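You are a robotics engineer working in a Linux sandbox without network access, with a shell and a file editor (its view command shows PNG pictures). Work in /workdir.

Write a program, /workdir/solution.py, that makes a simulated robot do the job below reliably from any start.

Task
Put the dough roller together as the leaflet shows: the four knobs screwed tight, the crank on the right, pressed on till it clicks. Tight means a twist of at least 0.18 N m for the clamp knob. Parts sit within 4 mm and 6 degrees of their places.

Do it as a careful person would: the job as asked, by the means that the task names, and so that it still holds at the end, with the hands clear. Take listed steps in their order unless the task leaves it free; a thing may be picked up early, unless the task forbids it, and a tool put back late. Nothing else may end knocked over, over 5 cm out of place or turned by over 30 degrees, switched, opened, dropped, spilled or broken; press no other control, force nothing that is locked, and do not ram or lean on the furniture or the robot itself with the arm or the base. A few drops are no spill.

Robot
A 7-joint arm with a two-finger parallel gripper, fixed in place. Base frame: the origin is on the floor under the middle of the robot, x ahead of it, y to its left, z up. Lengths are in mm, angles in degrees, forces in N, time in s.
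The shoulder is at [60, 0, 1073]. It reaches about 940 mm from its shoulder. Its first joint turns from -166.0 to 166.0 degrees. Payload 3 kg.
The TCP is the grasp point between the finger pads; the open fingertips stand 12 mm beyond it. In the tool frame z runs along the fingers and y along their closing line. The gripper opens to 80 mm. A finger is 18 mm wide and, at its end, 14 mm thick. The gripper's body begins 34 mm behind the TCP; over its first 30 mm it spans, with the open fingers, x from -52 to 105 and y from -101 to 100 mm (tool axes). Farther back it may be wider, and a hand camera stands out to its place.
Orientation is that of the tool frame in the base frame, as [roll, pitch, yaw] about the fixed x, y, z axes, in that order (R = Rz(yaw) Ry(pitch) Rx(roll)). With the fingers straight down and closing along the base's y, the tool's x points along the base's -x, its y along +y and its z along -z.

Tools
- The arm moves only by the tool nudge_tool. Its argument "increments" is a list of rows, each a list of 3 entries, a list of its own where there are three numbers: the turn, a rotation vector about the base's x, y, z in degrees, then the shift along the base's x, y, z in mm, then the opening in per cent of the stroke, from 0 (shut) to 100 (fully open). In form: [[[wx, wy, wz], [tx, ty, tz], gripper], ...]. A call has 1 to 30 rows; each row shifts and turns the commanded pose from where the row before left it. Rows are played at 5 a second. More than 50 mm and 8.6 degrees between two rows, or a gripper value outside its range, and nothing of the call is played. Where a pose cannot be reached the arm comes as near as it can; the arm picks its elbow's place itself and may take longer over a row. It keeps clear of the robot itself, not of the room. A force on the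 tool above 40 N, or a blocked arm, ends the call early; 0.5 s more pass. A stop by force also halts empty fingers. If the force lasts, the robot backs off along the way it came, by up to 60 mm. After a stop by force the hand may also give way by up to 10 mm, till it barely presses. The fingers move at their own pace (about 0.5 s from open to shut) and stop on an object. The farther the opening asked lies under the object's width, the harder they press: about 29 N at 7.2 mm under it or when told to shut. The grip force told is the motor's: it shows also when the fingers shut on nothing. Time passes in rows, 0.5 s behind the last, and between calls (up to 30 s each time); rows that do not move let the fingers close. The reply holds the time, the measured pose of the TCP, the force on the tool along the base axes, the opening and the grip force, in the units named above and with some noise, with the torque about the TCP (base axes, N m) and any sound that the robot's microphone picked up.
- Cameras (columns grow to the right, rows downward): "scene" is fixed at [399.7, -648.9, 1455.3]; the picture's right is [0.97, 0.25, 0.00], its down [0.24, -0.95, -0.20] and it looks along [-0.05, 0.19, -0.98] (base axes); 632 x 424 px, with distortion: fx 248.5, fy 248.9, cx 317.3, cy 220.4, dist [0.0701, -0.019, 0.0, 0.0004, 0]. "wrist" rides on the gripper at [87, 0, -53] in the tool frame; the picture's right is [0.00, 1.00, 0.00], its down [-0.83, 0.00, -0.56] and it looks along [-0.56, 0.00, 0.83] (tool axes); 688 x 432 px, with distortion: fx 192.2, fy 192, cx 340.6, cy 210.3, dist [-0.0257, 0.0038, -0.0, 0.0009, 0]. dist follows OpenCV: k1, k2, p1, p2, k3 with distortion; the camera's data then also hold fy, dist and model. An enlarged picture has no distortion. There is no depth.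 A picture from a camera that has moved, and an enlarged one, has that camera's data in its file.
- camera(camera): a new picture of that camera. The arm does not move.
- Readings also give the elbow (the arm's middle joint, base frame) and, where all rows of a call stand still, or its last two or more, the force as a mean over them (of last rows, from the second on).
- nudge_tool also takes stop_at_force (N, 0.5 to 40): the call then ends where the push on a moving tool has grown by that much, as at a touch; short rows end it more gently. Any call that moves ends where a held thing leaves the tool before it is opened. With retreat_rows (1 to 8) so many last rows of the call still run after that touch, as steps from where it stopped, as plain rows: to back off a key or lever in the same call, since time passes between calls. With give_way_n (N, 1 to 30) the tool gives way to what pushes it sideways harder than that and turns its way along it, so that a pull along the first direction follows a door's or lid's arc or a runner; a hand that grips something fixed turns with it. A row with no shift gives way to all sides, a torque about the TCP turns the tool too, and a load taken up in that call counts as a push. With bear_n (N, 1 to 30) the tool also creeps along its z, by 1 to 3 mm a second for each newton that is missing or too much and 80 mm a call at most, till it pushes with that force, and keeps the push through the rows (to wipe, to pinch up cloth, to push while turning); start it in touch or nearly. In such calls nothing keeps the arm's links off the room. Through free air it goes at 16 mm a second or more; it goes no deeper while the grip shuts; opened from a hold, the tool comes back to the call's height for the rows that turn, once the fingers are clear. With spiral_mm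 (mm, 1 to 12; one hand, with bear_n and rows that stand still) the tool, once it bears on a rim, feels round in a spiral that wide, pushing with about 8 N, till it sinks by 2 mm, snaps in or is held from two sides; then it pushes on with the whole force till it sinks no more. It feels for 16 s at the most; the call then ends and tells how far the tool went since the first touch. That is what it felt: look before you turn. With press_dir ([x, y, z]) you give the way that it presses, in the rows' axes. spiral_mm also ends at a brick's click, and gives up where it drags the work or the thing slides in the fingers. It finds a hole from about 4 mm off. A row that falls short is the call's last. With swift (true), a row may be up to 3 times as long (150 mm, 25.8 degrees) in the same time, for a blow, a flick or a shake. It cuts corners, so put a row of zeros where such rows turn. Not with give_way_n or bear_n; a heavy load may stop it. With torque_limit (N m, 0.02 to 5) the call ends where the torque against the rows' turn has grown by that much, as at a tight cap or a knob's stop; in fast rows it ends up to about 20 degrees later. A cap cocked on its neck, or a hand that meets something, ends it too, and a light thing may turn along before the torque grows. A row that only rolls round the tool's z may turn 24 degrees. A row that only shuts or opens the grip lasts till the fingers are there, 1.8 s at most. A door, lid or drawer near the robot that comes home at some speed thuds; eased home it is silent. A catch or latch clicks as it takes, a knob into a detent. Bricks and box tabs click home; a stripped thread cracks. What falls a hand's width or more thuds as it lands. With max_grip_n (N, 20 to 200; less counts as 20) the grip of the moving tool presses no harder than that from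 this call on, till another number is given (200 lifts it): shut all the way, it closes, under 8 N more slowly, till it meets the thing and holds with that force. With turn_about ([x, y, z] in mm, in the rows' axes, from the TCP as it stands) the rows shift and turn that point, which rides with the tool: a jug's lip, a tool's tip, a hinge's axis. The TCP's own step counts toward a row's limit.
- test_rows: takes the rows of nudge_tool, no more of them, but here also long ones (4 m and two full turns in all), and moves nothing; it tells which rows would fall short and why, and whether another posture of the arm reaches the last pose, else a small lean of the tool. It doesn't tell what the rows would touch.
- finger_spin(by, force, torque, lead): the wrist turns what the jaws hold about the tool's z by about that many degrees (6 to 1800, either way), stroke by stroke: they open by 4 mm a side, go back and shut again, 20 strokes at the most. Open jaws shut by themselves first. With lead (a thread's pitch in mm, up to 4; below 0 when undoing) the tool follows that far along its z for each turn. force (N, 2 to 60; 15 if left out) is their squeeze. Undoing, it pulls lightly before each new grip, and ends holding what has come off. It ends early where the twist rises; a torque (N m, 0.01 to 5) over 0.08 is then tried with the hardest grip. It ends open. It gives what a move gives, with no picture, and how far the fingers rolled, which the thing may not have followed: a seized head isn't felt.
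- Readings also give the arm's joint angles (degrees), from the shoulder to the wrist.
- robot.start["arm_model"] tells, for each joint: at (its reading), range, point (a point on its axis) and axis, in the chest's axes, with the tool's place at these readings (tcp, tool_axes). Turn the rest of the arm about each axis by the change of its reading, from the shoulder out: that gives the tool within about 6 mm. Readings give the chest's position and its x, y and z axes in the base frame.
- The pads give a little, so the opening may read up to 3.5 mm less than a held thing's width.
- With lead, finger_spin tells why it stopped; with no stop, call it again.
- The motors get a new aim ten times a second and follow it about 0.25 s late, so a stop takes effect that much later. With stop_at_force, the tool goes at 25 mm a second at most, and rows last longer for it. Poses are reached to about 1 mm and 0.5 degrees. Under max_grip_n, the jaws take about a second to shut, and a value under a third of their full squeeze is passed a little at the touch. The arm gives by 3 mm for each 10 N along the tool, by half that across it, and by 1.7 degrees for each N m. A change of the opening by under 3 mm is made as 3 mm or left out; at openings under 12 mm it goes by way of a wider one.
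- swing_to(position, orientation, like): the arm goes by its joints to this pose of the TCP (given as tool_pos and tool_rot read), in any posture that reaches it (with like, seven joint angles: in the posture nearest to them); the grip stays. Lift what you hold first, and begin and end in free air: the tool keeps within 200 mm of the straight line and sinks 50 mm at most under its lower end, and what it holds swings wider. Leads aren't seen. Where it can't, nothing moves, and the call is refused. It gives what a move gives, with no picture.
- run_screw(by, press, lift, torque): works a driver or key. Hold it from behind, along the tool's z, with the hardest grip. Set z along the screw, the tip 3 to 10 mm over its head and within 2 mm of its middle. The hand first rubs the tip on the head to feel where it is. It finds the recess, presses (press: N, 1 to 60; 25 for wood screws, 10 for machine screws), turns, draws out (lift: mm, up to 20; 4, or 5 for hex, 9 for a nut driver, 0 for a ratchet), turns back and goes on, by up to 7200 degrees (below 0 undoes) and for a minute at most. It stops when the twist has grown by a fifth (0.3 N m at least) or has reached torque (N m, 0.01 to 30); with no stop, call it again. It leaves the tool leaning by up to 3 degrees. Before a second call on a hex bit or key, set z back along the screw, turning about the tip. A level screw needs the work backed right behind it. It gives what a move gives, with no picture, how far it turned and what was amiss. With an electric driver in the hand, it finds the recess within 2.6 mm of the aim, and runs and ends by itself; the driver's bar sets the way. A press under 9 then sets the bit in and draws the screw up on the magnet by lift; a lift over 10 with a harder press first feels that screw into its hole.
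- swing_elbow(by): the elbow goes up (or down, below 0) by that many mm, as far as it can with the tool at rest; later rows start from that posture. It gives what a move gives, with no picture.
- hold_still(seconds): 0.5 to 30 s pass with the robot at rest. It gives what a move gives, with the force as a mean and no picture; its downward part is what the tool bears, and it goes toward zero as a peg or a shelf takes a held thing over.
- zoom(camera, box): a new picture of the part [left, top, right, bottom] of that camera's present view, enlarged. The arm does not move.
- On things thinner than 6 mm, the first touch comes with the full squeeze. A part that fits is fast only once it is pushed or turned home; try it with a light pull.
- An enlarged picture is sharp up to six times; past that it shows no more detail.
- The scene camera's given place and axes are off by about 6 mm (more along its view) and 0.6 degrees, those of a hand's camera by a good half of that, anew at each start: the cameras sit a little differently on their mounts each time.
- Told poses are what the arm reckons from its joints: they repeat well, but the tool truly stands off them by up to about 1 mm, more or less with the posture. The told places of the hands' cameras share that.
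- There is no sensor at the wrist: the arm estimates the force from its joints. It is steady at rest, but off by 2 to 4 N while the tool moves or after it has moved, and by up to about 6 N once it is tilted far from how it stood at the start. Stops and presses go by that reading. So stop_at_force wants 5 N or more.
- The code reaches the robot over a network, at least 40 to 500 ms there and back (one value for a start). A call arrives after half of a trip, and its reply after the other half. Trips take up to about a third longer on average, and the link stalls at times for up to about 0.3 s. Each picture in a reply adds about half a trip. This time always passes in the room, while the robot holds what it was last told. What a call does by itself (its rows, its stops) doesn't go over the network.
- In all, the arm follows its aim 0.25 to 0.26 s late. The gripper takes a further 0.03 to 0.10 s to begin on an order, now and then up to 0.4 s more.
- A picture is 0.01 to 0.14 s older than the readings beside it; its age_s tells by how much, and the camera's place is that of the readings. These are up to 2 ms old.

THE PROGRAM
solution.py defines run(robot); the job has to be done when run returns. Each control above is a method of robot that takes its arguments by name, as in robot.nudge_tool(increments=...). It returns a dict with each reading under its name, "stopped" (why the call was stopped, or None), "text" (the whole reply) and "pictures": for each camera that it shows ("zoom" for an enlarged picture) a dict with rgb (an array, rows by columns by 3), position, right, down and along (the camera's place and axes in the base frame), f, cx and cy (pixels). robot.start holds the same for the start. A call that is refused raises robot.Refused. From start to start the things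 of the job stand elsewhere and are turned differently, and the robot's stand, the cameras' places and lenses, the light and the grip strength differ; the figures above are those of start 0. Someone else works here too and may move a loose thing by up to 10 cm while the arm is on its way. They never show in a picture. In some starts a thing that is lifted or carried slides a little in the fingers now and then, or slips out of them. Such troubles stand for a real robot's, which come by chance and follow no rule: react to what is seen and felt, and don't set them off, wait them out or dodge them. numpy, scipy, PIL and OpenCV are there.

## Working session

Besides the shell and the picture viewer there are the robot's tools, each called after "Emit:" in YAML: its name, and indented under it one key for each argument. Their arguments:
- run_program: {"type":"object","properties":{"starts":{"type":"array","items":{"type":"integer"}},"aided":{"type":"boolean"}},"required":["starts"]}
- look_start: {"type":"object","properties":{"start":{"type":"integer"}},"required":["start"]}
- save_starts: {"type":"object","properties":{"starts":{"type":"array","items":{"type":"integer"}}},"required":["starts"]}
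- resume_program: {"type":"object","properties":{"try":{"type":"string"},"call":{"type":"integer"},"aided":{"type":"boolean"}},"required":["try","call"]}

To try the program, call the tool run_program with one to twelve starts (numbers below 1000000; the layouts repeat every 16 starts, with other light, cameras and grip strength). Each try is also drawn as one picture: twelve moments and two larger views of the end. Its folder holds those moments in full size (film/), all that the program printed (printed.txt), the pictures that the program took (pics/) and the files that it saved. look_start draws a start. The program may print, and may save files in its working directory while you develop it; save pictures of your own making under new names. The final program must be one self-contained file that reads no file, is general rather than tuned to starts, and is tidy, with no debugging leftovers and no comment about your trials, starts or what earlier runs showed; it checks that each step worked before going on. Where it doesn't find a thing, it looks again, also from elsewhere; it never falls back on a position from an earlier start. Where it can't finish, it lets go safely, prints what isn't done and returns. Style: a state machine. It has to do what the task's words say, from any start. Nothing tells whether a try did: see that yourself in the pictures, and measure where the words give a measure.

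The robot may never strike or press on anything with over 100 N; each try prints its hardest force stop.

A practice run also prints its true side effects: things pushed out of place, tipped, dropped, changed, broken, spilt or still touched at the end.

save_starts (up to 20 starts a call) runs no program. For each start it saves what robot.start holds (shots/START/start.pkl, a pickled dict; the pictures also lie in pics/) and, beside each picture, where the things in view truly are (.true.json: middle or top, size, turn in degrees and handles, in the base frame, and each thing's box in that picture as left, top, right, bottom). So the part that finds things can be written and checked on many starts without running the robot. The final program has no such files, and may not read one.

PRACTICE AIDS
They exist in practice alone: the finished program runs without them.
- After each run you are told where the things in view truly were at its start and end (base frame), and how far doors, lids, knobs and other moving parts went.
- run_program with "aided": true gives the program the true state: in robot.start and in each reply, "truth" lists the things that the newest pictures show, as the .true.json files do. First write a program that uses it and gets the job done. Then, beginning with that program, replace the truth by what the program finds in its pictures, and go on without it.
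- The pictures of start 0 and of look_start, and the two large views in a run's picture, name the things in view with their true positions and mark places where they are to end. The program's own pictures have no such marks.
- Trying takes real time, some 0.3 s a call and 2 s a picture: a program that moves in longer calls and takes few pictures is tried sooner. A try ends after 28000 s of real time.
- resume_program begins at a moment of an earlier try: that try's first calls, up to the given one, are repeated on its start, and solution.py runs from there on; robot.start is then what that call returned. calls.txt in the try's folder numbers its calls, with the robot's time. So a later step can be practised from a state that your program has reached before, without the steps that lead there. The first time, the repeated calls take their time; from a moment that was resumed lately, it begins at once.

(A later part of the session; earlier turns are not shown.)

```bash
cd /workdir && cat src/a_geometry.py src/b_parts.py
```

```text
import functools
import itertools
from collections import Counter, namedtuple

import cv2
import numpy as np
from scipy.spatial.transform import Rotation

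# --------------------------------------------------------------------------
# Poses (4 x 4 matrices; mm and degrees)
# --------------------------------------------------------------------------

X, Y, Z = np.eye(3)


def unit(v):
    return np.asarray(v, float) / np.linalg.norm(v)


def turn(axis, degrees):
    return Rotation.from_rotvec(np.asarray(axis, float) * degrees, degrees=True).as_matrix()


def rotvec(R):
    return Rotation.from_matrix(R).as_rotvec(degrees=True)


def pose(p=(0, 0, 0), R=np.eye(3)):
    T = np.eye(4)
    T[:3, :3], T[:3, 3] = R, p
    return T


def inv(T):
    return pose(-T[:3, :3].T @ T[:3, 3], T[:3, :3].T)


def apply(T, P):
    return np.asarray(P, float) @ T[:3, :3].T + T[:3, 3]


def shifted(T, d):
    return pose(T[:3, 3] + d, T[:3, :3])


def heading(v):
    return np.degrees(np.arctan2(v[1], v[0]))


def angle_between(a, b):
    return np.degrees(np.arccos(np.clip(unit(a) @ unit(b), -1, 1)))


def apart(A, B):
    """How far two poses differ, in mm and in degrees."""
    cosine = ((A[:3, :3] * B[:3, :3]).sum() - 1) / 2
    return np.linalg.norm(A[:3, 3] - B[:3, 3]), np.degrees(np.arccos(np.clip(cosine, -1, 1)))


def across(v):
    """A direction square to v."""
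    return unit(np.cross(v, np.eye(3)[np.argmin(np.abs(v))]))


def about(point, R):
    """The move that turns by R about a point."""
    return pose(point - R @ point, R)


def ring(count):
    a = (np.arange(count) + 0.5) * 2 * np.pi / count
    return np.cos(a)[:, None], np.sin(a)[:, None]


def spread(lo, hi, step):
    count = max(1, int(round(abs(hi - lo) / step)))
    return lo + (np.arange(count) + 0.5) * (hi - lo) / count


# --------------------------------------------------------------------------
# Shapes: solids to hide and bump into, edges to fit, skin to match in colour
# --------------------------------------------------------------------------

Thing = namedtuple("Thing", "shape pose")


class Shape:
    def __init__(self, name, step=3.0, colour=None):
        self.name, self.step, self.colour = name, step, colour
        self.boxes, self.cylinders, self.flanks = [], [], []
        self.rests, self.twins = [], []     # the ways in which it can lie; moves that leave it looking alike
        self.edges = np.zeros((0, 14))      # point, tangent, two face normals, weight, group
        self.skin = np.zeros((0, 8))        # point, normal, colour, area

    def add_edges(self, P, T, n1, n2, weight):
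        rows = np.zeros((len(P), 14))
        rows[:, :3], rows[:, 3:6], rows[:, 6:9], rows[:, 9:12], rows[:, 12] = P, T, n1, n2, weight
        rows[:, 13] = self.edges[-1, 13] + 1 if len(self.edges) else 0
        self.edges = np.vstack([self.edges, rows])

    def add_skin(self, P, N, colour, area):
        rows = np.zeros((len(P), 8))
        rows[:, :3], rows[:, 3:6], rows[:, 6], rows[:, 7] = P, N, -1 if colour is None else colour, area / len(P)
        self.skin = np.vstack([self.skin, rows])

    def line(self, a, b, n1, n2, weight=1.0):
        a, b = np.array(a, float), np.array(b, float)
        s = spread(0, 1, self.step / np.linalg.norm(b - a))[:, None]
        self.add_edges(a + s * (b - a), unit(b - a), n1, n2, weight)

    def circle(self, centre, normal, radius, weight=1.0, rim=False, step=None):
        """A circle on a face; a rim is also seen from the side."""
        u = np.roll(np.abs(normal), 1)
        v = np.cross(normal, u)
        c, s = ring(int(2 * np.pi * radius / (step or self.step)) + 4)
        out = c * u + s * v
        self.add_edges(centre + radius * out, c * v - s * u, normal, out if rim else normal, weight)

    def box(self, lo, hi, colour=None, weight=1.0, foot=None):
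        """A box; foot is the weight of its lowest edges if they differ."""
        ends = np.array([lo, hi], float)
        self.boxes.append(ends)
        for k, (i, j) in enumerate(((1, 2), (2, 0), (0, 1))):
            for a, b in itertools.product((0, 1), repeat=2):
                pts = ends.copy()
                pts[:, i], pts[:, j] = ends[a, i], ends[b, j]
                w = foot if foot is not None and pts[1, 2] == ends[0, 2] else weight
                if w:
                    self.line(*pts, np.eye(3)[i] * (2 * a - 1), np.eye(3)[j] * (2 * b - 1), w)
            grid = np.array(list(itertools.product(spread(*ends[:, i], 2 * self.step),
                                                   spread(*ends[:, j], 2 * self.step))))
            for side in (0, 1):
                P = np.zeros((len(grid), 3))
                P[:, k], P[:, [i, j]] = ends[side, k], grid
                self.add_skin(P, np.eye(3)[k] * (2 * side - 1), colour, np.prod((ends[1] - ends[0])[[i, j]]))

    def cylinder(self, a, b, radius, colour=None, weight=1.0, rims=(1.0, 1.0)):
        """A cylinder from a to b along one of the axes."""
        a, b = np.array(a, float), np.array(b, float)
        axis = unit(b - a)
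        self.cylinders.append((a, b, radius))
        if weight:
            self.flanks.append((a, b, radius, weight))
        u = np.roll(np.abs(axis), 1)
        c, s = ring(max(6, int(np.pi * radius / self.step)))
        out = c * u + s * np.cross(axis, u)
        length = np.linalg.norm(b - a)
        steps, radii = spread(0, length, 2 * self.step), spread(0, radius, 2 * self.step)
        for t in steps:
            self.add_skin(a + t * axis + radius * out, out, colour, 2 * np.pi * radius * length / len(steps))
        for end, normal, w in ((a, -axis, rims[0]), (b, axis, rims[1])):
            for r in radii:
                self.add_skin(end + r * out, normal, colour, 2 * np.pi * r * radius / len(radii))
            if w:
                self.circle(end, normal, radius, w, rim=True)

    def cut(self, centre, axis, radius):
        """Takes the edges and the skin away where a round groove or hole runs."""
        def outside(P):
            return np.linalg.norm(np.cross(P[:, :3] - centre, axis), axis=1) > radius
        self.edges = self.edges[outside(self.edges)]
        self.skin[~outside(self.skin), 6] = -1

    def outline(self, eye):
        """Edge points that face the eye: points, tangents, weights, outward normals, groups."""
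        E = self.edges
        look = eye - E[:, :3]
        look /= np.linalg.norm(look, axis=1)[:, None]
        f1, f2 = (look * E[:, 6:9]).sum(1), (look * E[:, 9:12]).sum(1)
        border = (f1 > 0.03) != (f2 > 0.03)
        out = np.where(border[:, None], E[:, 6:9] + E[:, 9:12], 0)
        rounded = np.abs((E[:, 6:9] * E[:, 9:12]).sum(1) - 0.7) < 0.1      # such an edge shows only as a border
        seen = border | ((f1 > 0.03) & ~rounded)
        rows = [np.c_[E[:, :6], E[:, 12] * np.where(border, 1, 0.7), out, E[:, 13]][seen]]
        for k, (a, b, radius, weight) in enumerate(self.flanks):
            axis = unit(b - a)
            d = eye - a - axis * ((eye - a) @ axis)
            far = np.linalg.norm(d)
            if far > 1.3 * radius:
                c = radius / far
                s = spread(0, 1, self.step / np.linalg.norm(b - a))[:, None]
                for side in (-1, 1):
                    n = (c * d + side * np.sqrt(1 - c * c) * np.cross(axis, d)) / far
                    rest = np.r_[axis, weight, n, -1 - k]
                    rows.append(np.c_[a + s * (b - a) + radius * n, np.tile(rest, (len(s), 1))])
        return np.vstack(rows)

    def hides(self, eye, P, grow):
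        """Which points lie in or behind the solids, these grown by so much."""
        D = P - eye
        D = np.where(np.abs(D) < 1e-9, 1e-9, D)
        hidden = np.zeros(len(P), bool)
        for lo, hi in self.boxes:
            t0, t1 = (lo - grow - eye) / D, (hi + grow - eye) / D
            near, far = np.minimum(t0, t1).max(1), np.maximum(t0, t1).min(1)
            hidden |= (near < far) & (near < 1) & (far > 0)
        for a, b, radius in self.cylinders:
            length = np.linalg.norm(b - a)
            axis = (b - a) / length
            e0, de = (eye - a) @ axis, D @ axis
            t0, t1 = (-grow - e0) / de, (length + grow - e0) / de
            o, d = eye - a - e0 * axis, D - de[:, None] * axis
            dd, od = (d * d).sum(1) + 1e-9, d @ o
            disc = od * od - dd * (o @ o - (radius + grow) ** 2)
            root = np.sqrt(np.maximum(disc, 0))
            near = np.maximum(np.minimum(t0, t1), (-od - root) / dd)
            far = np.minimum(np.maximum(t0, t1), (-od + root) / dd)
            hidden |= (disc > 0) & (near < far) & (near < 1) & (far > 0)
        return hidden

    def distance(self, P):
        """How far each point is from the solids; below zero inside."""
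        best = np.full(len(P), np.inf)
        gaps = [np.maximum(lo - P, P - hi) for lo, hi in self.boxes]
        for a, b, radius in self.cylinders:
            length = np.linalg.norm(b - a)
            along = (P - a) @ (b - a) / length
            across = np.sqrt(np.maximum(((P - a) ** 2).sum(1) - along ** 2, 0))
            gaps.append(np.c_[across - radius, np.maximum(-along, along - length)])
        for g in gaps:
            best = np.minimum(best, np.linalg.norm(np.maximum(g, 0), axis=1) + np.minimum(g.max(1), 0))
        return best

    def probe(self):
        """Points all over it, for telling how near it comes to something."""
        box_corners = [c for box in self.boxes for c in itertools.product(*box.T)]
        return np.vstack([self.skin[:, :3], self.edges[:, :3], np.reshape(box_corners, (-1, 3))])

    def bounds(self):
        return np.array([self.probe.min(0), self.probe.max(0)])

    def radius(self):
        return np.linalg.norm(self.bounds[1] - self.bounds[0]) / 2


def middle(thing):
    return apply(thing.pose, thing.shape.bounds.mean(0))


def corners(thing):
    return apply(thing.pose, list(itertools.product(*thing.shape.bounds.T)))


def lowest(thing):
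    return (thing.shape.probe @ thing.pose[2, :3]).min() + thing.pose[2, 3]


def gap(thing, others, far):
    """How near a thing comes to the others, or far if that is less; below zero where they overlap."""
    centre = middle(thing)
    for other in others:
        if np.linalg.norm(centre - middle(other)) < thing.shape.radius + other.shape.radius + far:
            for a, b in ((thing, other), (other, thing)):
                P = apply(inv(b.pose) @ a.pose, a.shape.probe)
                P = P[((P > b.shape.bounds[0] - far) & (P < b.shape.bounds[1] + far)).all(1)]
                if len(P):
                    far = min(far, b.shape.distance(P).min())
    return far


def overlap(a, b, depth=4.0):
    """Whether one of two things reaches that deep into the other."""
    def inside(a, b):
        P = a.shape.skin[:, :3] - depth * a.shape.skin[:, 3:6]
        return b.shape.distance(apply(inv(b.pose) @ a.pose, P)).min() < 0
    return gap(a, [b], 1.0) < 1.0 and (inside(a, b) or inside(b, a))


# --------------------------------------------------------------------------
# The dough roller's parts and the things around them
# --------------------------------------------------------------------------

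RED, CREAM, BLACK, STEEL, WOOD, BRASS, LABEL, PAPER, MIRROR, EDGE = range(10)

WALL_X, STUD_Y = 88.0, 27.0         # the studs stand at +-WALL_X, +-STUD_Y in the frame
SHAFT_Z, STUD_TOP = 74.5, 144.0     # heights over the frame's foot
TALL_H, TOP_H, KNOB_H = 42.0, 20.0, 20.0
BOARD_H, KNOB_LOBES = 8.0, 12
COLLAR_X, SHAFT_END = 103.0, 117.0  # along the drive roller, from its middle
CRANK_THROW, HUB_LENGTH = 56.0, 20.3


def rest_on(shape, R, height, yaws):
    """Notes a way in which the shape can lie: its axes, its origin's height and the headings that differ."""
    shape.rests.append((R, height, yaws))


def make_frame():
    """Origin under its middle, the label at -y, so that its right side is +x."""
    s = Shape("frame", 4.0, RED)
    s.box((-109.8, -69.8, 2), (109.8, 69.8, 18.3), RED, weight=0.4, foot=0.15)
    for x in (-WALL_X, WALL_X):
        s.box((x - 7.9, -37.8, 21.2), (x + 7.9, 37.8, SHAFT_Z), RED, foot=0.4)
        s.cut((x, 0, SHAFT_Z), X, 7.0)
        for y in (-STUD_Y, STUD_Y):
            s.cylinder((x, y, SHAFT_Z), (x, y, STUD_TOP - 1), 3.87, weight=0.3, rims=(0, 0))
            s.circle(np.array([x, y, STUD_TOP]), Z, 3.0, step=1.2)
    s.skin = s.skin[~((np.abs(s.skin[:, 0]) < 63) & (np.abs(s.skin[:, 1] + 54) < 11) & (s.skin[:, 5] > 0))]
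    for y in (-58.5, -49.5):
        s.add_skin(np.c_[spread(-58, 58, 4.0), np.full((29, 2), (y, 21.3))], Z, LABEL, 1200.0)
    corners = [(-60.2, -61.3, 21.3), (60.2, -61.3, 21.3), (60.2, -46.8, 21.3), (-60.2, -46.8, 21.3)]
    for k in range(4):
        s.line(corners[k - 1], corners[k], Z, Z, 2.0)
    rest_on(s, np.eye(3), 0, range(0, 360, 12))
    return s


def make_roller(name, drive):
    """Along x; the drive roller has its collar and its long end at +x."""
    s = Shape(name, 3.0, STEEL)
    s.cylinder((-76.4, 0, 0), (76.4, 0, 0), 20.0, STEEL, rims=(2.0, 2.0))
    s.cylinder((-98.4, 0, 0), (-78, 0, 0), 6.0, STEEL, weight=0.4, rims=(2.0, 0))
    if drive:
        s.cylinder((78, 0, 0), (99.2, 0, 0), 6.0, STEEL, weight=0.4, rims=(0, 0))
        s.cylinder((99.2, 0, 0), (COLLAR_X, 0, 0), 9.6, BRASS, rims=(2.0, 2.0))
        s.cylinder((COLLAR_X, 0, 0), (SHAFT_END - 0.8, 0, 0), 6.0, STEEL, weight=0.4, rims=(0, 2.0))
    else:
        s.cylinder((78, 0, 0), (98.4, 0, 0), 6.0, STEEL, weight=0.4, rims=(0, 2.0))
    rest_on(s, np.eye(3), 23, range(0, 360 if drive else 180, 10))
    s.twins = [pose(R=turn(Z, 180))] if drive else []
    return s


def make_block(name, height, colour, grooves):
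    """Origin in its middle, its length along y; grooves tells on which of its z faces they run."""
    s, h = Shape(name, 2.0, colour), height / 2 - 0.1
    s.box((-7.9, -37.85, -h), (7.9, 37.85, h), colour)
    for side in grooves:
        s.cut((0, 0, side * h), X, 7.0)
        a = np.radians(spread(0, 180, 22.5))[:, None]
        for face in (-1, 1):
            s.line((-7.9, face * 6.5, side * h), (7.9, face * 6.5, side * h), side * Z, side * Z, 0.7)
            s.add_edges(face * 7.9 * X + side * h * Z + 6.4 * (np.cos(a) * Y - side * np.sin(a) * Z),
                        np.sin(a) * Y + side * np.cos(a) * Z, face * X, face * X, 1.0)
    for y in (-STUD_Y, STUD_Y):
        on_face = np.abs(s.skin[:, 5]) > 0.5
        s.skin[on_face & (np.hypot(s.skin[:, 0], s.skin[:, 1] - y) < 5.8), 6] = -1
        for side in (-1, 1):
            s.circle(np.array([0, y, side * h]), side * Z, 4.6, 1.5, step=1.8)
    rest_on(s, np.eye(3), height / 2, range(0, 180, 12))
    rest_on(s, turn(Y, 90), 8, range(0, 360 // len(grooves), 12))
    rest_on(s, turn(X, 90), 38, range(0, 360 // len(grooves), 15))
    if len(grooves) == 1:
        rest_on(s, turn(Y, 180), height / 2, range(0, 180, 12))
        s.twins = [pose(R=turn(Y, 180))]
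    return s


def make_knob():
    """Origin in its middle; the threaded hole opens towards -z."""
    s = Shape("knob", 1.6, BLACK)
    s.cylinder((0, 0, -4.5), (0, 0, 8.2), 12.2, BLACK, weight=0.3, rims=(0, 0))
    s.cylinder((0, 0, -10), (0, 0, -4.5), 8.05, BLACK, weight=0.3, rims=(1.0, 0))
    s.circle(-10 * Z, -Z, 4.2)
    s.flanks[0] = (*s.flanks[0][:2], 12.65, 0.3)
    cos, sin = ring(5 * KNOB_LOBES)
    phase, out = KNOB_LOBES * np.arctan2(sin, cos), cos * X + sin * Y
    radius = 12.35 + 0.47 * np.cos(phase)
    along = radius * np.cross(Z, out) - 0.47 * KNOB_LOBES * np.sin(phase) * out
    along /= np.linalg.norm(along, axis=1)[:, None]
    side = np.cross(along, Z)
    s.add_edges(0.9 * radius * out + 10.05 * Z, along, Z, side, 0.8)
    s.add_edges(radius * out + 8.2 * Z, along, (side + Z) / np.sqrt(2), side, 0.6)
    s.add_edges(radius * out - 4.5 * Z, along, -Z, side, 0.6)
    rest_on(s, np.eye(3), KNOB_H / 2, [0])
    rest_on(s, turn(Y, 180), KNOB_H / 2, [0])
    rest_on(s, turn(Y, 90), 12.5, range(0, 360, 20))
    s.twins = [pose(R=turn(Y, flip) @ turn(Z, third * 120 / KNOB_LOBES)) for flip in (0, 180) for third in range(3)][1:]
    return s


def make_crank():
    """Origin in the socket's mouth, z along hub and handle, x along the arm."""
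    s = Shape("crank", 2.0, STEEL)
    s.cylinder((0, 0, 0), (0, 0, HUB_LENGTH), 12.0, STEEL)
    s.circle(np.zeros(3), -Z, 7.0, 0.5)
    s.box((11, -7.3, 14.2), (63.7, 7.3, 19.0), MIRROR)
    s.cylinder((CRANK_THROW, 0, 30), (CRANK_THROW, 0, 68), 9.95, WOOD, rims=(0, 0))
    s.cylinder((CRANK_THROW, 0, 68), (CRANK_THROW, 0, 70.5), 8.6, WOOD, weight=0, rims=(0, 0.6))
    s.cylinder((CRANK_THROW, 0, 19), (CRANK_THROW, 0, 30), 8.0, WOOD, weight=0, rims=(0, 0))
    rest_on(s, np.eye(3), 4, range(0, 360, 15))
    for side in (-90, 90):
        rest_on(s, turn(X, side), 12, range(0, 360, 12))
    s.twins = [about(10 * Z, turn(axis, angle)) for axis in (X, Z) for angle in (-11, 11)]
    return s


def make_board():
    """The parts board with the peg and the rest for the crank."""
    s = Shape("board", 6.0, WOOD)
    s.box((-105, -125, 0), (105, 125, BOARD_H - 0.5), WOOD, foot=0.3)
    s.step = 1.5
    s.cylinder((75, 30, BOARD_H), (75, 30, 20), 5.0, rims=(0, 1.0))
    s.box((63, 80, BOARD_H), (87, 92, 22), foot=0)
    rest_on(s, np.eye(3), 0, range(0, 360, 10))
    s.twins = [pose(R=turn(Z, 180))]
    return s


def make_slab(name, lo, hi):
    s = Shape(name, 12.0)
    s.box(lo, hi)
    return s


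def make_leaflet():
    """The leaflet stands like a tent; only its rough place matters."""
    s = Shape("leaflet", 12.0, PAPER)
    for side in (-1, 1):
        face = [(-210, 96 * side, 1), (210, 96 * side, 1), (210, 0, 265), (-210, 0, 265)]
        for k in range(4):
            s.line(face[k - 1], face[k], *[(0, 0.94 * side, 0.34)] * 2)
    for z in spread(0, 265, 38):
        half = 97 * (1 - z / 265)
        s.boxes.append(np.array([(-212, -half - 7, z - 19), (212, half + 7, z + 19)]))
        for side in (-1, 1):
            row = np.c_[spread(-210, 210, 30), np.full((14, 2), (side * (half + 8), z))]
            s.add_skin(row, (0, 0.94 * side, 0.34), PAPER, 420 * 40.0)
    rest_on(s, np.eye(3), 0, range(0, 180, 10))
    return s


@functools.lru_cache(None)
def make_hand(opening, whole=False):
    """The gripper in the tool frame; whole adds the camera and the arm's last link."""
    s, y = Shape("hand"), opening / 2
    for lo, hi in (((-9, y, -9), (9, y + 14.5, 12)), ((-10, y + 5, -24), (10, y + 22, -9)),
                   ((-10.5, y, -34), (10.5, y + 26.5, -24))):
        s.boxes += [np.array([lo, hi]), np.array([hi, lo]) * (1, -1, 1)]
    s.boxes += [((-20, -102, -55), (20, 102, -34)), ((-27, -104, -80), (27, 104, -55)),
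                ((-32, -104, -145), (32, 104, -80)), ((-54, -24, -92), (-25, 24, -47))]
    if whole:
        s.boxes += [((68, -14, -85), (108, 14, -45)), ((20, -14, -105), (85, 14, -60)),
                    ((-48, -48, -260), (48, 48, -105))]
    s.boxes = [np.sort(np.array(b, float), axis=0) for b in s.boxes]
    return s


FRAME = make_frame()
DRIVE, PLAIN = make_roller("drive roller", True), make_roller("plain roller", False)
TALL = make_block("tall block", TALL_H, CREAM, (-1, 1))
TOP = make_block("top block", TOP_H, RED, (-1,))
KNOB, CRANK = make_knob(), make_crank()
BOARD, LEAFLET = make_board(), make_leaflet()
CRADLE = make_slab("cradle", (-135, -90, 0), (135, 90, BOARD_H - 1))
WRIST = make_slab("wrist", (-55, -55, -55), (55, 55, 55))
ROLLERS = (DRIVE, PLAIN)


# --------------------------------------------------------------------------
# How the parts go together, and how they can be held and put down
# --------------------------------------------------------------------------

# seats: where its origin ends, in the frame's axes; turns: the ways round that fit; way: the way out of the seat;
# mouth: how far out it comes free; stop: how far out a straight push ends; early: how far out it may be let go.
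Joint = namedtuple("Joint", "seats turns way mouth stop early")


def rolls(axis, first=np.eye(3)):
    return [turn(axis, angle) @ first for angle in range(0, 360, 15)]


def on_walls(height, ys=(0,)):
    return [np.array([x, y, height]) for x in (-WALL_X, WALL_X) for y in ys]


UPPER_SHAFT_Z = SHAFT_Z + TALL_H
STUD_FREE = STUD_TOP - UPPER_SHAFT_Z - TOP_H
JOINTS = {      # in the leaflet's order
    DRIVE: Joint([SHAFT_Z * Z], rolls(X), Z, 22.0, 0, 0),
    TALL: Joint(on_walls(SHAFT_Z + TALL_H / 2), [np.eye(3), turn(X, 180), turn(Y, 180), turn(Z, 180)],
                Z, STUD_TOP - SHAFT_Z, 0, 36),
    PLAIN: Joint([UPPER_SHAFT_Z * Z], rolls(X) + rolls(X, turn(Z, 180)), Z, 22.0, 0, 0),
    TOP: Joint(on_walls(UPPER_SHAFT_Z + TOP_H / 2), [np.eye(3), turn(Z, 180)], Z, STUD_FREE + TOP_H, 0, 19),
    KNOB: Joint(on_walls(UPPER_SHAFT_Z + TOP_H + KNOB_H / 2, (-STUD_Y, STUD_Y)), rolls(Z),
                Z, STUD_FREE, STUD_FREE - 0.8, 0),
    CRANK: Joint([np.array([COLLAR_X, 0, SHAFT_Z])], rolls(X, turn(Y, 90)), X, SHAFT_END - COLLAR_X, 0, 0)}

# How a part may be let go on the table, the best first: an axis of it, its angle to the vertical, the slack.
STANDS = {DRIVE: [(X, 90, 6)], PLAIN: [(X, 90, 6)],
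          TALL: [(Z, 0, 10), (Z, 180, 10), (X, 0, 25), (X, 180, 25), (Y, 0, 4), (Y, 180, 4)],
          TOP: [(Z, 0, 20), (X, 0, 25), (X, 180, 25), (Z, 180, 20), (Y, 0, 4), (Y, 180, 4)],
          KNOB: [(Z, 0, 22), (Z, 90, 16), (Z, 180, 25)],
          CRANK: [(Y, 0, 16), (Y, 180, 16)]}

Grip = namedtuple("Grip", "tool width cost")      # the tool's pose in the part's axes


def grip_at(point, closing, approach, width, cost):
    return [Grip(pose(point, np.c_[np.cross(y, approach), y, approach]), width, cost) for y in (closing, -closing)]


def flat_grips(centre, size, axis, cost):
    """Grips on two opposite faces of a box, from all sides and to several depths."""
    grips, closing = [], np.eye(3)[axis]
    for angle in range(0, 360, 15):
        approach = turn(closing, angle) @ across(closing)
        edge = (np.array(size) / 2 / (np.abs(approach) + 1e-9)).min()
        for depth, extra in ((7, 0.1), (4, 0), (1, 0.6), (-2, 1.3)):
            grips += grip_at(centre - (edge - depth) * approach, closing, approach, size[axis], cost + extra)
    return grips


def round_grips(centre, axis, width, leans, backs, cost, step=15):
    """Grips across a cylinder; leans maps the angles towards its axis to their cost, backs the TCP's distances."""
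    grips = []
    for angle in np.arange(0, 360, step):
        square = turn(axis, angle) @ across(axis)
        for (lean, a), (back, b) in itertools.product(leans.items(), backs.items()):
            approach = square * np.cos(np.radians(lean)) + axis * np.sin(np.radians(lean))
            grips += grip_at(centre - back * approach, np.cross(axis, square), approach, width, cost + a + b)
    return grips


@functools.lru_cache(None)
def grips_of(shape):
    if shape in ROLLERS:
        leans = {a: abs(a) / 40 for a in np.arange(-30, 31, 7.5)}
        return [grip for x in (0, -15, 15)
                for grip in round_grips(x * X, X, 40, leans, {2: 0, 6: 0.6}, abs(x) / 12, 7.5)]
    if shape is KNOB:
        return round_grips(2 * Z, Z, 25.5, {a: 0 for a in range(-90, 91, 15)}, {4: 0, 7: 0.6}, 0, 22.5)
    if shape is CRANK:
        leans, backs = {a: abs(a) / 60 for a in range(-90, 46, 15)}, {3: 0, 6: 0.6, 8: 1.8}
        return ([grip for z in (34, 40, 47, 54, 61)
                 for grip in round_grips(CRANK_THROW * X + z * Z, Z, 20, leans, backs, abs(z - 40) / 20)]
                + flat_grips(CRANK_THROW * X + 42.4 * Z, (16, 16, 56.3), 2, 1.0)
                + flat_grips(29 * X + 16.6 * Z, (8, 14.6, 4.8), 2, 1.5)
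                + flat_grips(HUB_LENGTH / 2 * Z, (18, 18, HUB_LENGTH), 2, 2.0))
    height = TALL_H if shape is TALL else TOP_H
    return (flat_grips(0 * Y, (16, 76, height), 0, 0) + flat_grips(0 * Y, (16, 76, height), 1, 0.5)
            + [grip for y in (-14, 14) for axis in (0, 2) for grip in flat_grips(y * Y, (16, 48, height), axis, 1.0)])
```

```bash
cd /workdir && cat src/c_vision.py src/d_search.py
```

```text
# --------------------------------------------------------------------------
# Pictures, and fitting shapes to the edges in them
# --------------------------------------------------------------------------

def camera_pose(picture):
    axes = np.c_[picture["right"], picture["down"], picture["along"]]
    return pose(picture["position"], Rotation.from_matrix(axes).as_matrix())


def sample(image, uv):
    uv = np.asarray(uv, np.float32)
    return cv2.remap(image, uv[..., 0], uv[..., 1], cv2.INTER_LINEAR, borderMode=cv2.BORDER_REPLICATE)


def log_colour(rgb):
    """Red over green, green over blue and brightness, as logarithms: shadows change only the last."""
    L = np.log(cv2.GaussianBlur(rgb.astype(np.float32), (0, 0), 1.0) + 6)
    return np.dstack([L[..., 0] - L[..., 1], L[..., 1] - L[..., 2], L.mean(2)])


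class View:
    """A picture without distortion. cover lists (shape, pose) of what rides with the camera."""

    def __init__(self, picture, correction=np.eye(4), tool=None, cover=()):
        self.rgb, self.tool, self.cover = picture["rgb"], tool, list(cover)
        self.told = camera_pose(picture)
        self.cam = self.told @ correction
        self.f, self.centre = picture["f"], np.array([picture["cx"], picture["cy"]])
        lab = cv2.cvtColor(self.rgb.astype(np.float32) / 255, cv2.COLOR_RGB2Lab)
        self.lab = cv2.GaussianBlur(lab * np.float32([1, 1.6, 1.6]), (0, 0), 0.8)

    @property
    def eye(self):
        return self.cam[:3, 3]

    def project(self, P):
        q = apply(inv(self.cam), P)
        depth = np.maximum(q[..., 2], 1.0)
        return self.centre + self.f * q[..., :2] / depth[..., None], depth

    def rays(self, uv):
        uv = np.atleast_2d(uv)
        return np.c_[(uv - self.centre) / self.f, np.ones(len(uv))] @ self.cam[:3, :3].T

    def on_plane(self, uv, height):
        rays = self.rays(uv)
        return self.eye + rays * ((height - self.eye[2]) / np.minimum(rays[:, 2], -1e-3))[:, None]

    def shows(self, P, others=(), border=4):
        """Which points lie in the picture and behind none of the other things."""
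        uv = self.project(P)[0]
        seen = ((uv > border) & (uv < np.array(self.rgb.shape[1::-1]) - border - 1)).all(1)
        for shape, T in [*self.cover, *others]:
            back = inv(T)
            seen[seen] = ~shape.hides(apply(back, self.eye), apply(back, P[seen]), 0.6)
        return seen


class Edges:
    """The edge points of a posed shape that a view shows."""

    def __init__(self, view, shape, T, others=()):
        eye = apply(inv(T), view.eye)
        E = shape.outline(eye)
        E = E[~shape.hides(eye, E[:, :3], -0.5)]
        self.all_weight = E[:, 6].sum()
        E = E[view.shows(apply(T, E[:, :3]), others)]
        self.view, self.P, self.weight = view, apply(T, E[:, :3]), E[:, 6]
        self.uv, self.depth = view.project(self.P)
        t = view.project(self.P + 0.1 * E[:, 3:6] @ T[:3, :3].T)[0] - self.uv
        length = np.linalg.norm(t, axis=1) + 1e-9
        self.weight = self.weight * np.clip(length * self.depth / (0.07 * view.f), 0.1, 1)
        self.tangent = t / length[:, None]
        self.normal = self.tangent[:, ::-1] * (-1, 1)
        self.mm = self.depth / view.f       # the size of a pixel

    def search(self, reach):
        """The way to the best edge within reach (mm), across each point, and its strength (0 to 1)."""
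        if not len(self.P):
            return np.zeros(0), np.zeros(0)
        span = max(2.5, reach / self.mm.mean())
        s = np.arange(-np.ceil(span) - 1, np.ceil(span) + 1.1, 0.5)
        line = self.uv[:, None] + s[:, None] * self.normal[:, None]
        profile = sum(sample(self.view.lab, line + k * self.tangent[:, None]) for k in (-1.5, 0, 1.5)) / 3
        step, s = np.linalg.norm(profile[:, 4:] - profile[:, :-4], axis=2), s[3:-3]
        a, b, c = step[:, :-2], step[:, 1:-1], step[:, 2:]
        merit = ((b >= c) & (b > a)) * np.sqrt(b) * np.exp(-0.7 * (s / span) ** 2)
        rows, best = np.arange(len(merit)), merit.argmax(1)
        a, b, c = a[rows, best], b[rows, best], c[rows, best]
        found = merit[rows, best] > 0
        offset = s[best] + 0.25 * (a - c) / np.minimum(a - 2 * b + c, -1e-6)
        return np.where(found, offset, 0) * self.mm, found * np.clip((b - 1.5) / 5, 0, 1)

    def directions(self):
        """For each point the direction in space whose component moves it across its edge."""
        q = apply(inv(self.view.cam), self.P)
        return np.c_[self.normal, -(self.normal * q[:, :2]).sum(1) / self.depth] @ self.view.cam[:3, :3].T


def robust_step(J, r, weight, scale, stiffness, offset):
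    d = np.zeros(J.shape[1])
    for _ in range(5):
        w = weight / (1 + ((r - J @ d) / scale) ** 2) ** 2
        d = np.linalg.solve(J.T @ (J * w[:, None]) + stiffness, J.T @ (w * r) - stiffness @ offset)
    return d


def stiffness_of(sigmas, axes=np.eye(3), pivot=np.zeros(3)):
    """From how far a pose may be off along the given axes: three sigmas in mm (at the pivot), three in degrees."""
    k = np.diag(1 / np.r_[sigmas[:3], np.radians(sigmas[3:])] ** 2)
    J = np.kron(np.eye(2), axes.T)
    J[:3, 3:] = axes.T @ np.cross(np.eye(3), pivot).T
    return J.T @ k @ J


def moved(T, d):
    return pose(T[:3, 3] + d[:3], Rotation.from_rotvec(d[3:6]).as_matrix() @ T[:3, :3])


def difference(T, start):
    return np.r_[T[:3, 3] - start[:3, 3], np.radians(rotvec(T[:3, :3] @ start[:3, :3].T))]


def fit(shape, start, views, stiffness, others=(), reaches=(4, 3, 2, 1.2, 0.8, 0.8)):
    """Moves a shape from start until its edges lie on those in the views."""
    T = start
    for reach in reaches:
        J, r, w = [], [], []
        for view in views:
            e = Edges(view, shape, T, others)
            offset, strength = e.search(reach)
            m = e.directions()
            J.append(np.c_[m, np.cross(e.P - T[:3, 3], m)])
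            r.append(offset)
            w.append(strength * e.weight / (0.6 + 2 * e.mm ** 2))
        if not sum(map(len, r)):
            break
        T = moved(T, robust_step(np.vstack(J), np.concatenate(r), np.concatenate(w), 0.4 * reach + 0.1,
                                 stiffness, difference(T, start)))
    return T


Support = namedtuple("Support", "share merit views")


def edge_support(shape, T, views, others=(), least=0.4):
    """How well the views that show enough of a shape bear out its edges, and how many views these are."""
    hit, seen, count = 0.0, 1e-6, 0
    for view in views:
        e = Edges(view, shape, T, others)
        if e.weight.sum() > least * e.all_weight:
            offset, strength = e.search(1.0)
            hit += (e.weight * strength * np.exp(-0.5 * (offset / (0.3 + 0.7 * e.mm)) ** 2)).sum()
            seen, count = seen + e.weight.sum(), count + 1
    return Support(hit / seen, (hit - 0.45 * seen) * shape.step, count)


def calibrate(views, T, correction):
    """Finds how the hand's camera sits on its mount, from views of the frame; also the frame's pose."""
    start, stiffness = T, np.zeros((12, 12))
    stiffness[:6, :6] = stiffness_of((20, 20, 20, 0.002, 0.002, 10))
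    stiffness[6:, 6:] = stiffness_of((5, 5, 5, 0.5, 0.5, 0.5))
    for reach in (7, 6, 5, 4, 3, 2, 1.5, 1, 1, 1):
        J, r, w = [], [], []
        for view in views:
            view.cam = view.told @ correction
            e = Edges(view, FRAME, T)
            offset, strength = e.search(reach)
            m, axes = e.directions(), view.cam[:3, :3]
            J.append(np.c_[m, np.cross(e.P - T[:3, 3], m), -m @ axes, -np.cross(e.P - view.eye, m) @ axes])
            r.append(offset)
            w.append(strength * e.weight)
        d = robust_step(np.vstack(J), np.concatenate(r), np.concatenate(w), 0.4 * reach + 0.1, stiffness,
                        np.r_[difference(T, start), difference(correction, np.eye(4))])
        T, correction = moved(T, d), correction @ moved(np.eye(4), d[6:])
    for view in views:
        view.cam = view.told @ correction
    return T, correction


# --------------------------------------------------------------------------
# Searching a picture for a shape by its colours and edges
# --------------------------------------------------------------------------

EDGE_BINS = 8


def material_maps(rgb, table):
    """How much each pixel looks like each material, judged against the table's colour."""
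    picture = log_colour(rgb)
    if table is None:
        table = np.median(picture[::4, ::4], axis=(0, 1))
    a, b, light = (picture - np.float32(table)).transpose(2, 0, 1)
    grey, red = -a - b, (a - b - 0.3) / 0.15
    steel = np.minimum((grey - 0.12) / 0.08, (light + 0.8) / 0.3)
    maps = {RED: red, LABEL: -red, STEEL: steel, MIRROR: np.clip(steel, -0.2, 1), BRASS: (b - 0.1) / 0.1,
            CREAM: np.minimum.reduce([(grey - 0.08) / 0.05, (0.34 - grey) / 0.08, (light + 0.15) / 0.25]),
            BLACK: np.maximum(np.minimum((grey - 0.13) / 0.07, (-0.25 - light) / 0.2),
                              np.minimum((-1.1 - light) / 0.25, -red)),
            WOOD: np.minimum((-grey - 0.13) / 0.07, -red),
            PAPER: np.maximum(np.minimum((grey - 0.05) / 0.05, (light + 0.7) / 0.3), np.minimum(red, 0))}
    return [maps[k] for k in range(EDGE)]


def edge_maps(lab, slack):
    """For each direction, whether an edge runs across it within so many pixels."""
    gx, gy = (cv2.Sobel(lab, cv2.CV_32F, *d, scale=0.25) for d in ((1, 0), (0, 1)))
    xx, xy, yy = (cv2.blur((u * v).sum(2), (3, 3)) for u, v in ((gx, gx), (gx, gy), (gy, gy)))
    disc = cv2.getStructuringElement(cv2.MORPH_ELLIPSE, (2 * round(slack) + 1,) * 2)
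    maps = []
    for angle in np.arange(EDGE_BINS) * np.pi / EDGE_BINS:
        c, s = np.float32([np.cos(angle), np.sin(angle)])
        step = np.sqrt(np.maximum(c * c * xx + 2 * c * s * xy + s * s * yy, 0))
        strength = np.clip((step - 2) / 4, 0, 1) * (step * step > 0.85 * (xx + yy))
        maps.append(2 * cv2.GaussianBlur(cv2.dilate(strength, disc), (0, 0), slack / 2) - 0.9)
    return maps


class Clues:
    """What the pixels of a view speak for: maps from -1 to 1, with 0 where nothing is known."""

    def __init__(self, view, level, table=None, known=()):
        self.view = view
        ground = view.on_plane(np.array(view.rgb.shape[1::-1]) / 2, level)
        slack = np.clip(1.8 * view.f / view.project(ground)[1][0], 1.5, 8)
        self.maps = np.clip(material_maps(view.rgb, table) + edge_maps(view.lab, slack), -1, 1)
        self.maps[:, [0, -1]] = self.maps[:, :, [0, -1]] = 0
        self.erase([*view.cover, *known])

    def erase(self, things, grow=2.0):
        rows, columns = self.maps.shape[1:]
        uv = np.mgrid[1:columns + 2:3, 1:rows + 2:3].T
        far = self.view.eye + 3000 * self.view.rays(uv.reshape(-1, 2))
        hidden = np.zeros(len(far), bool)
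        for shape, T in things:
            hidden |= shape.hides(apply(inv(T), self.view.eye), apply(inv(T), far), grow)
        self.maps[:, hidden.reshape(uv.shape[:2]).repeat(3, 0).repeat(3, 1)[:rows, :columns]] = 0

    def blobs(self, colour, height, least):
        """The pixels in and just around each patch of a colour that covers so many square mm at that height."""
        mask = (cv2.blur(self.maps[colour], (3, 3)) > 0.15).astype(np.uint8)
        count, labels, stats, middles = cv2.connectedComponentsWithStats(
            cv2.morphologyEx(mask, cv2.MORPH_CLOSE, np.ones((5, 5), np.uint8)))
        size = self.view.project(self.view.on_plane(middles, height))[1] / self.view.f
        return [np.argwhere(cv2.dilate(np.uint8(labels == k), np.ones((1 + 2 * int(4 / size[k]),) * 2)))[:, ::-1]
                for k in range(1, count)
                if stats[k, cv2.CC_STAT_AREA] > max(20, least / size[k] ** 2) and 80 < size[k] * self.view.f < 2000]

    def paint(self, shape, T):
        """The skin that tells a shape's colour: pixels, materials and areas. Pale sides mirror the table."""
        eye, S = apply(inv(T), self.view.eye), shape.skin
        look = eye - S[:, :3]
        weight = S[:, 7] * (look * S[:, 3:6]).sum(1) / np.linalg.norm(look, axis=1)
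        pale = np.isin(S[:, 6], (CREAM, STEEL, MIRROR))
        weight[pale] *= np.clip(2.5 * S[pale, 3:6] @ T[2, :3] - 0.8, 0, 1)
        keep = np.flatnonzero((weight > 0) & (S[:, 6] >= 0))
        keep = keep[~shape.hides(eye, S[keep, :3], -0.5)]
        uv, depth = self.view.project(apply(T, S[keep, :3]))
        return uv, S[keep, 6].astype(int), weight[keep] * (self.view.f / depth) ** 2

    def draw(self, shape, T):
        """The same for its edges, each as a band."""
        e = Edges(self.view, shape, T)
        bins = np.rint(heading(e.normal.T) * EDGE_BINS / 180).astype(int) % EDGE_BINS
        return e.uv, EDGE + bins, 3.0 * shape.step * e.weight / e.mm ** 2

    def read(self, uv, layers):
        rows, columns = self.maps.shape[1:]
        uv = np.rint(uv).astype(np.int32)
        at = np.clip(uv[..., 1], 0, rows - 1) * columns + np.clip(uv[..., 0], 0, columns - 1)
        return self.maps.take(at + layers * rows * columns)

    def likeness(self, shape, T):
        """How well the colours bear out a pose: the mean over the skin in view, and the share that is in view."""
        uv, colours, area = self.paint(shape, T)
        value = self.read(uv, colours)
        seen = area @ (value != 0) + 1e-6
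        return area @ value / seen, seen / (area.sum() + 1e-3)

    def slide(self, shape, T, pixels):
        """Moves a pose on its level till its main colour centres on the best of the pixels: score, pose, pixel."""
        def carried(T, start, end):
            a, b = self.view.on_plane([start, end], T[2, 3] + 10)
            return shifted(T, b - a)

        T = carried(T, self.view.project(T[:3, 3] + 10 * Z)[0], pixels.mean(0))
        uv, layers, area = map(np.concatenate, zip(self.paint(shape, T), self.draw(shape, T)))
        main = area * (layers == shape.colour)
        if not main.sum():
            return -np.inf, T, pixels[0]
        anchor = main @ uv / main.sum()
        scores = self.read(np.float32(uv - anchor) + np.float32(pixels[:, None]), layers) @ area
        best = pixels[scores.argmax()]
        return scores.max(), carried(T, anchor, best), best

    def match(self, shape, blob, levels):
        """The likely poses of a shape in a blob, up to two for each way in which it can lie; the best first."""
        step = max(2, int(np.sqrt(len(blob) / 150)))
        pixels = blob[(blob % step == 0).all(1)]
        if not len(pixels):
            return []
        near = np.mgrid[-3:4, -3:4].reshape(2, -1).T * step / 3
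        spot = self.view.on_plane(pixels.mean(0), np.mean(levels))[0]
        rise = (levels[1] - levels[0]) / 3 if len(levels) > 1 else 0
        rough = []
        for R, height, yaws in shape.rests:
            tried = sorted((self.slide(shape, pose((*spot[:2], level + height), turn(Z, yaw) @ R), pixels)
                            for yaw in yaws for level in levels), key=lambda t: -t[0])
            other = [t for t in tried if np.linalg.norm(rotvec(t[1][:3, :3] @ tried[0][1][:3, :3].T)) > 70]
            rough += [(*t, len(yaws)) for t in tried[:1] + other[:1 if max(yaws) > 180 else 0]]
        enough = max(1e-6, 0.45 * max(t[0] for t in rough))
        found = [max((self.slide(shape, pose(T[:3, 3] + dz * Z, turn(Z, yaw) @ T[:3, :3]), pixel + near)
                      for yaw in (0, -3, 3, -6, 6)[:count] for dz in {-rise, 0, rise}), key=lambda t: t[0])
                 for score, T, pixel, count in rough if score > enough]
        return [t[:2] for t in sorted(found, key=lambda t: -t[0])]
```

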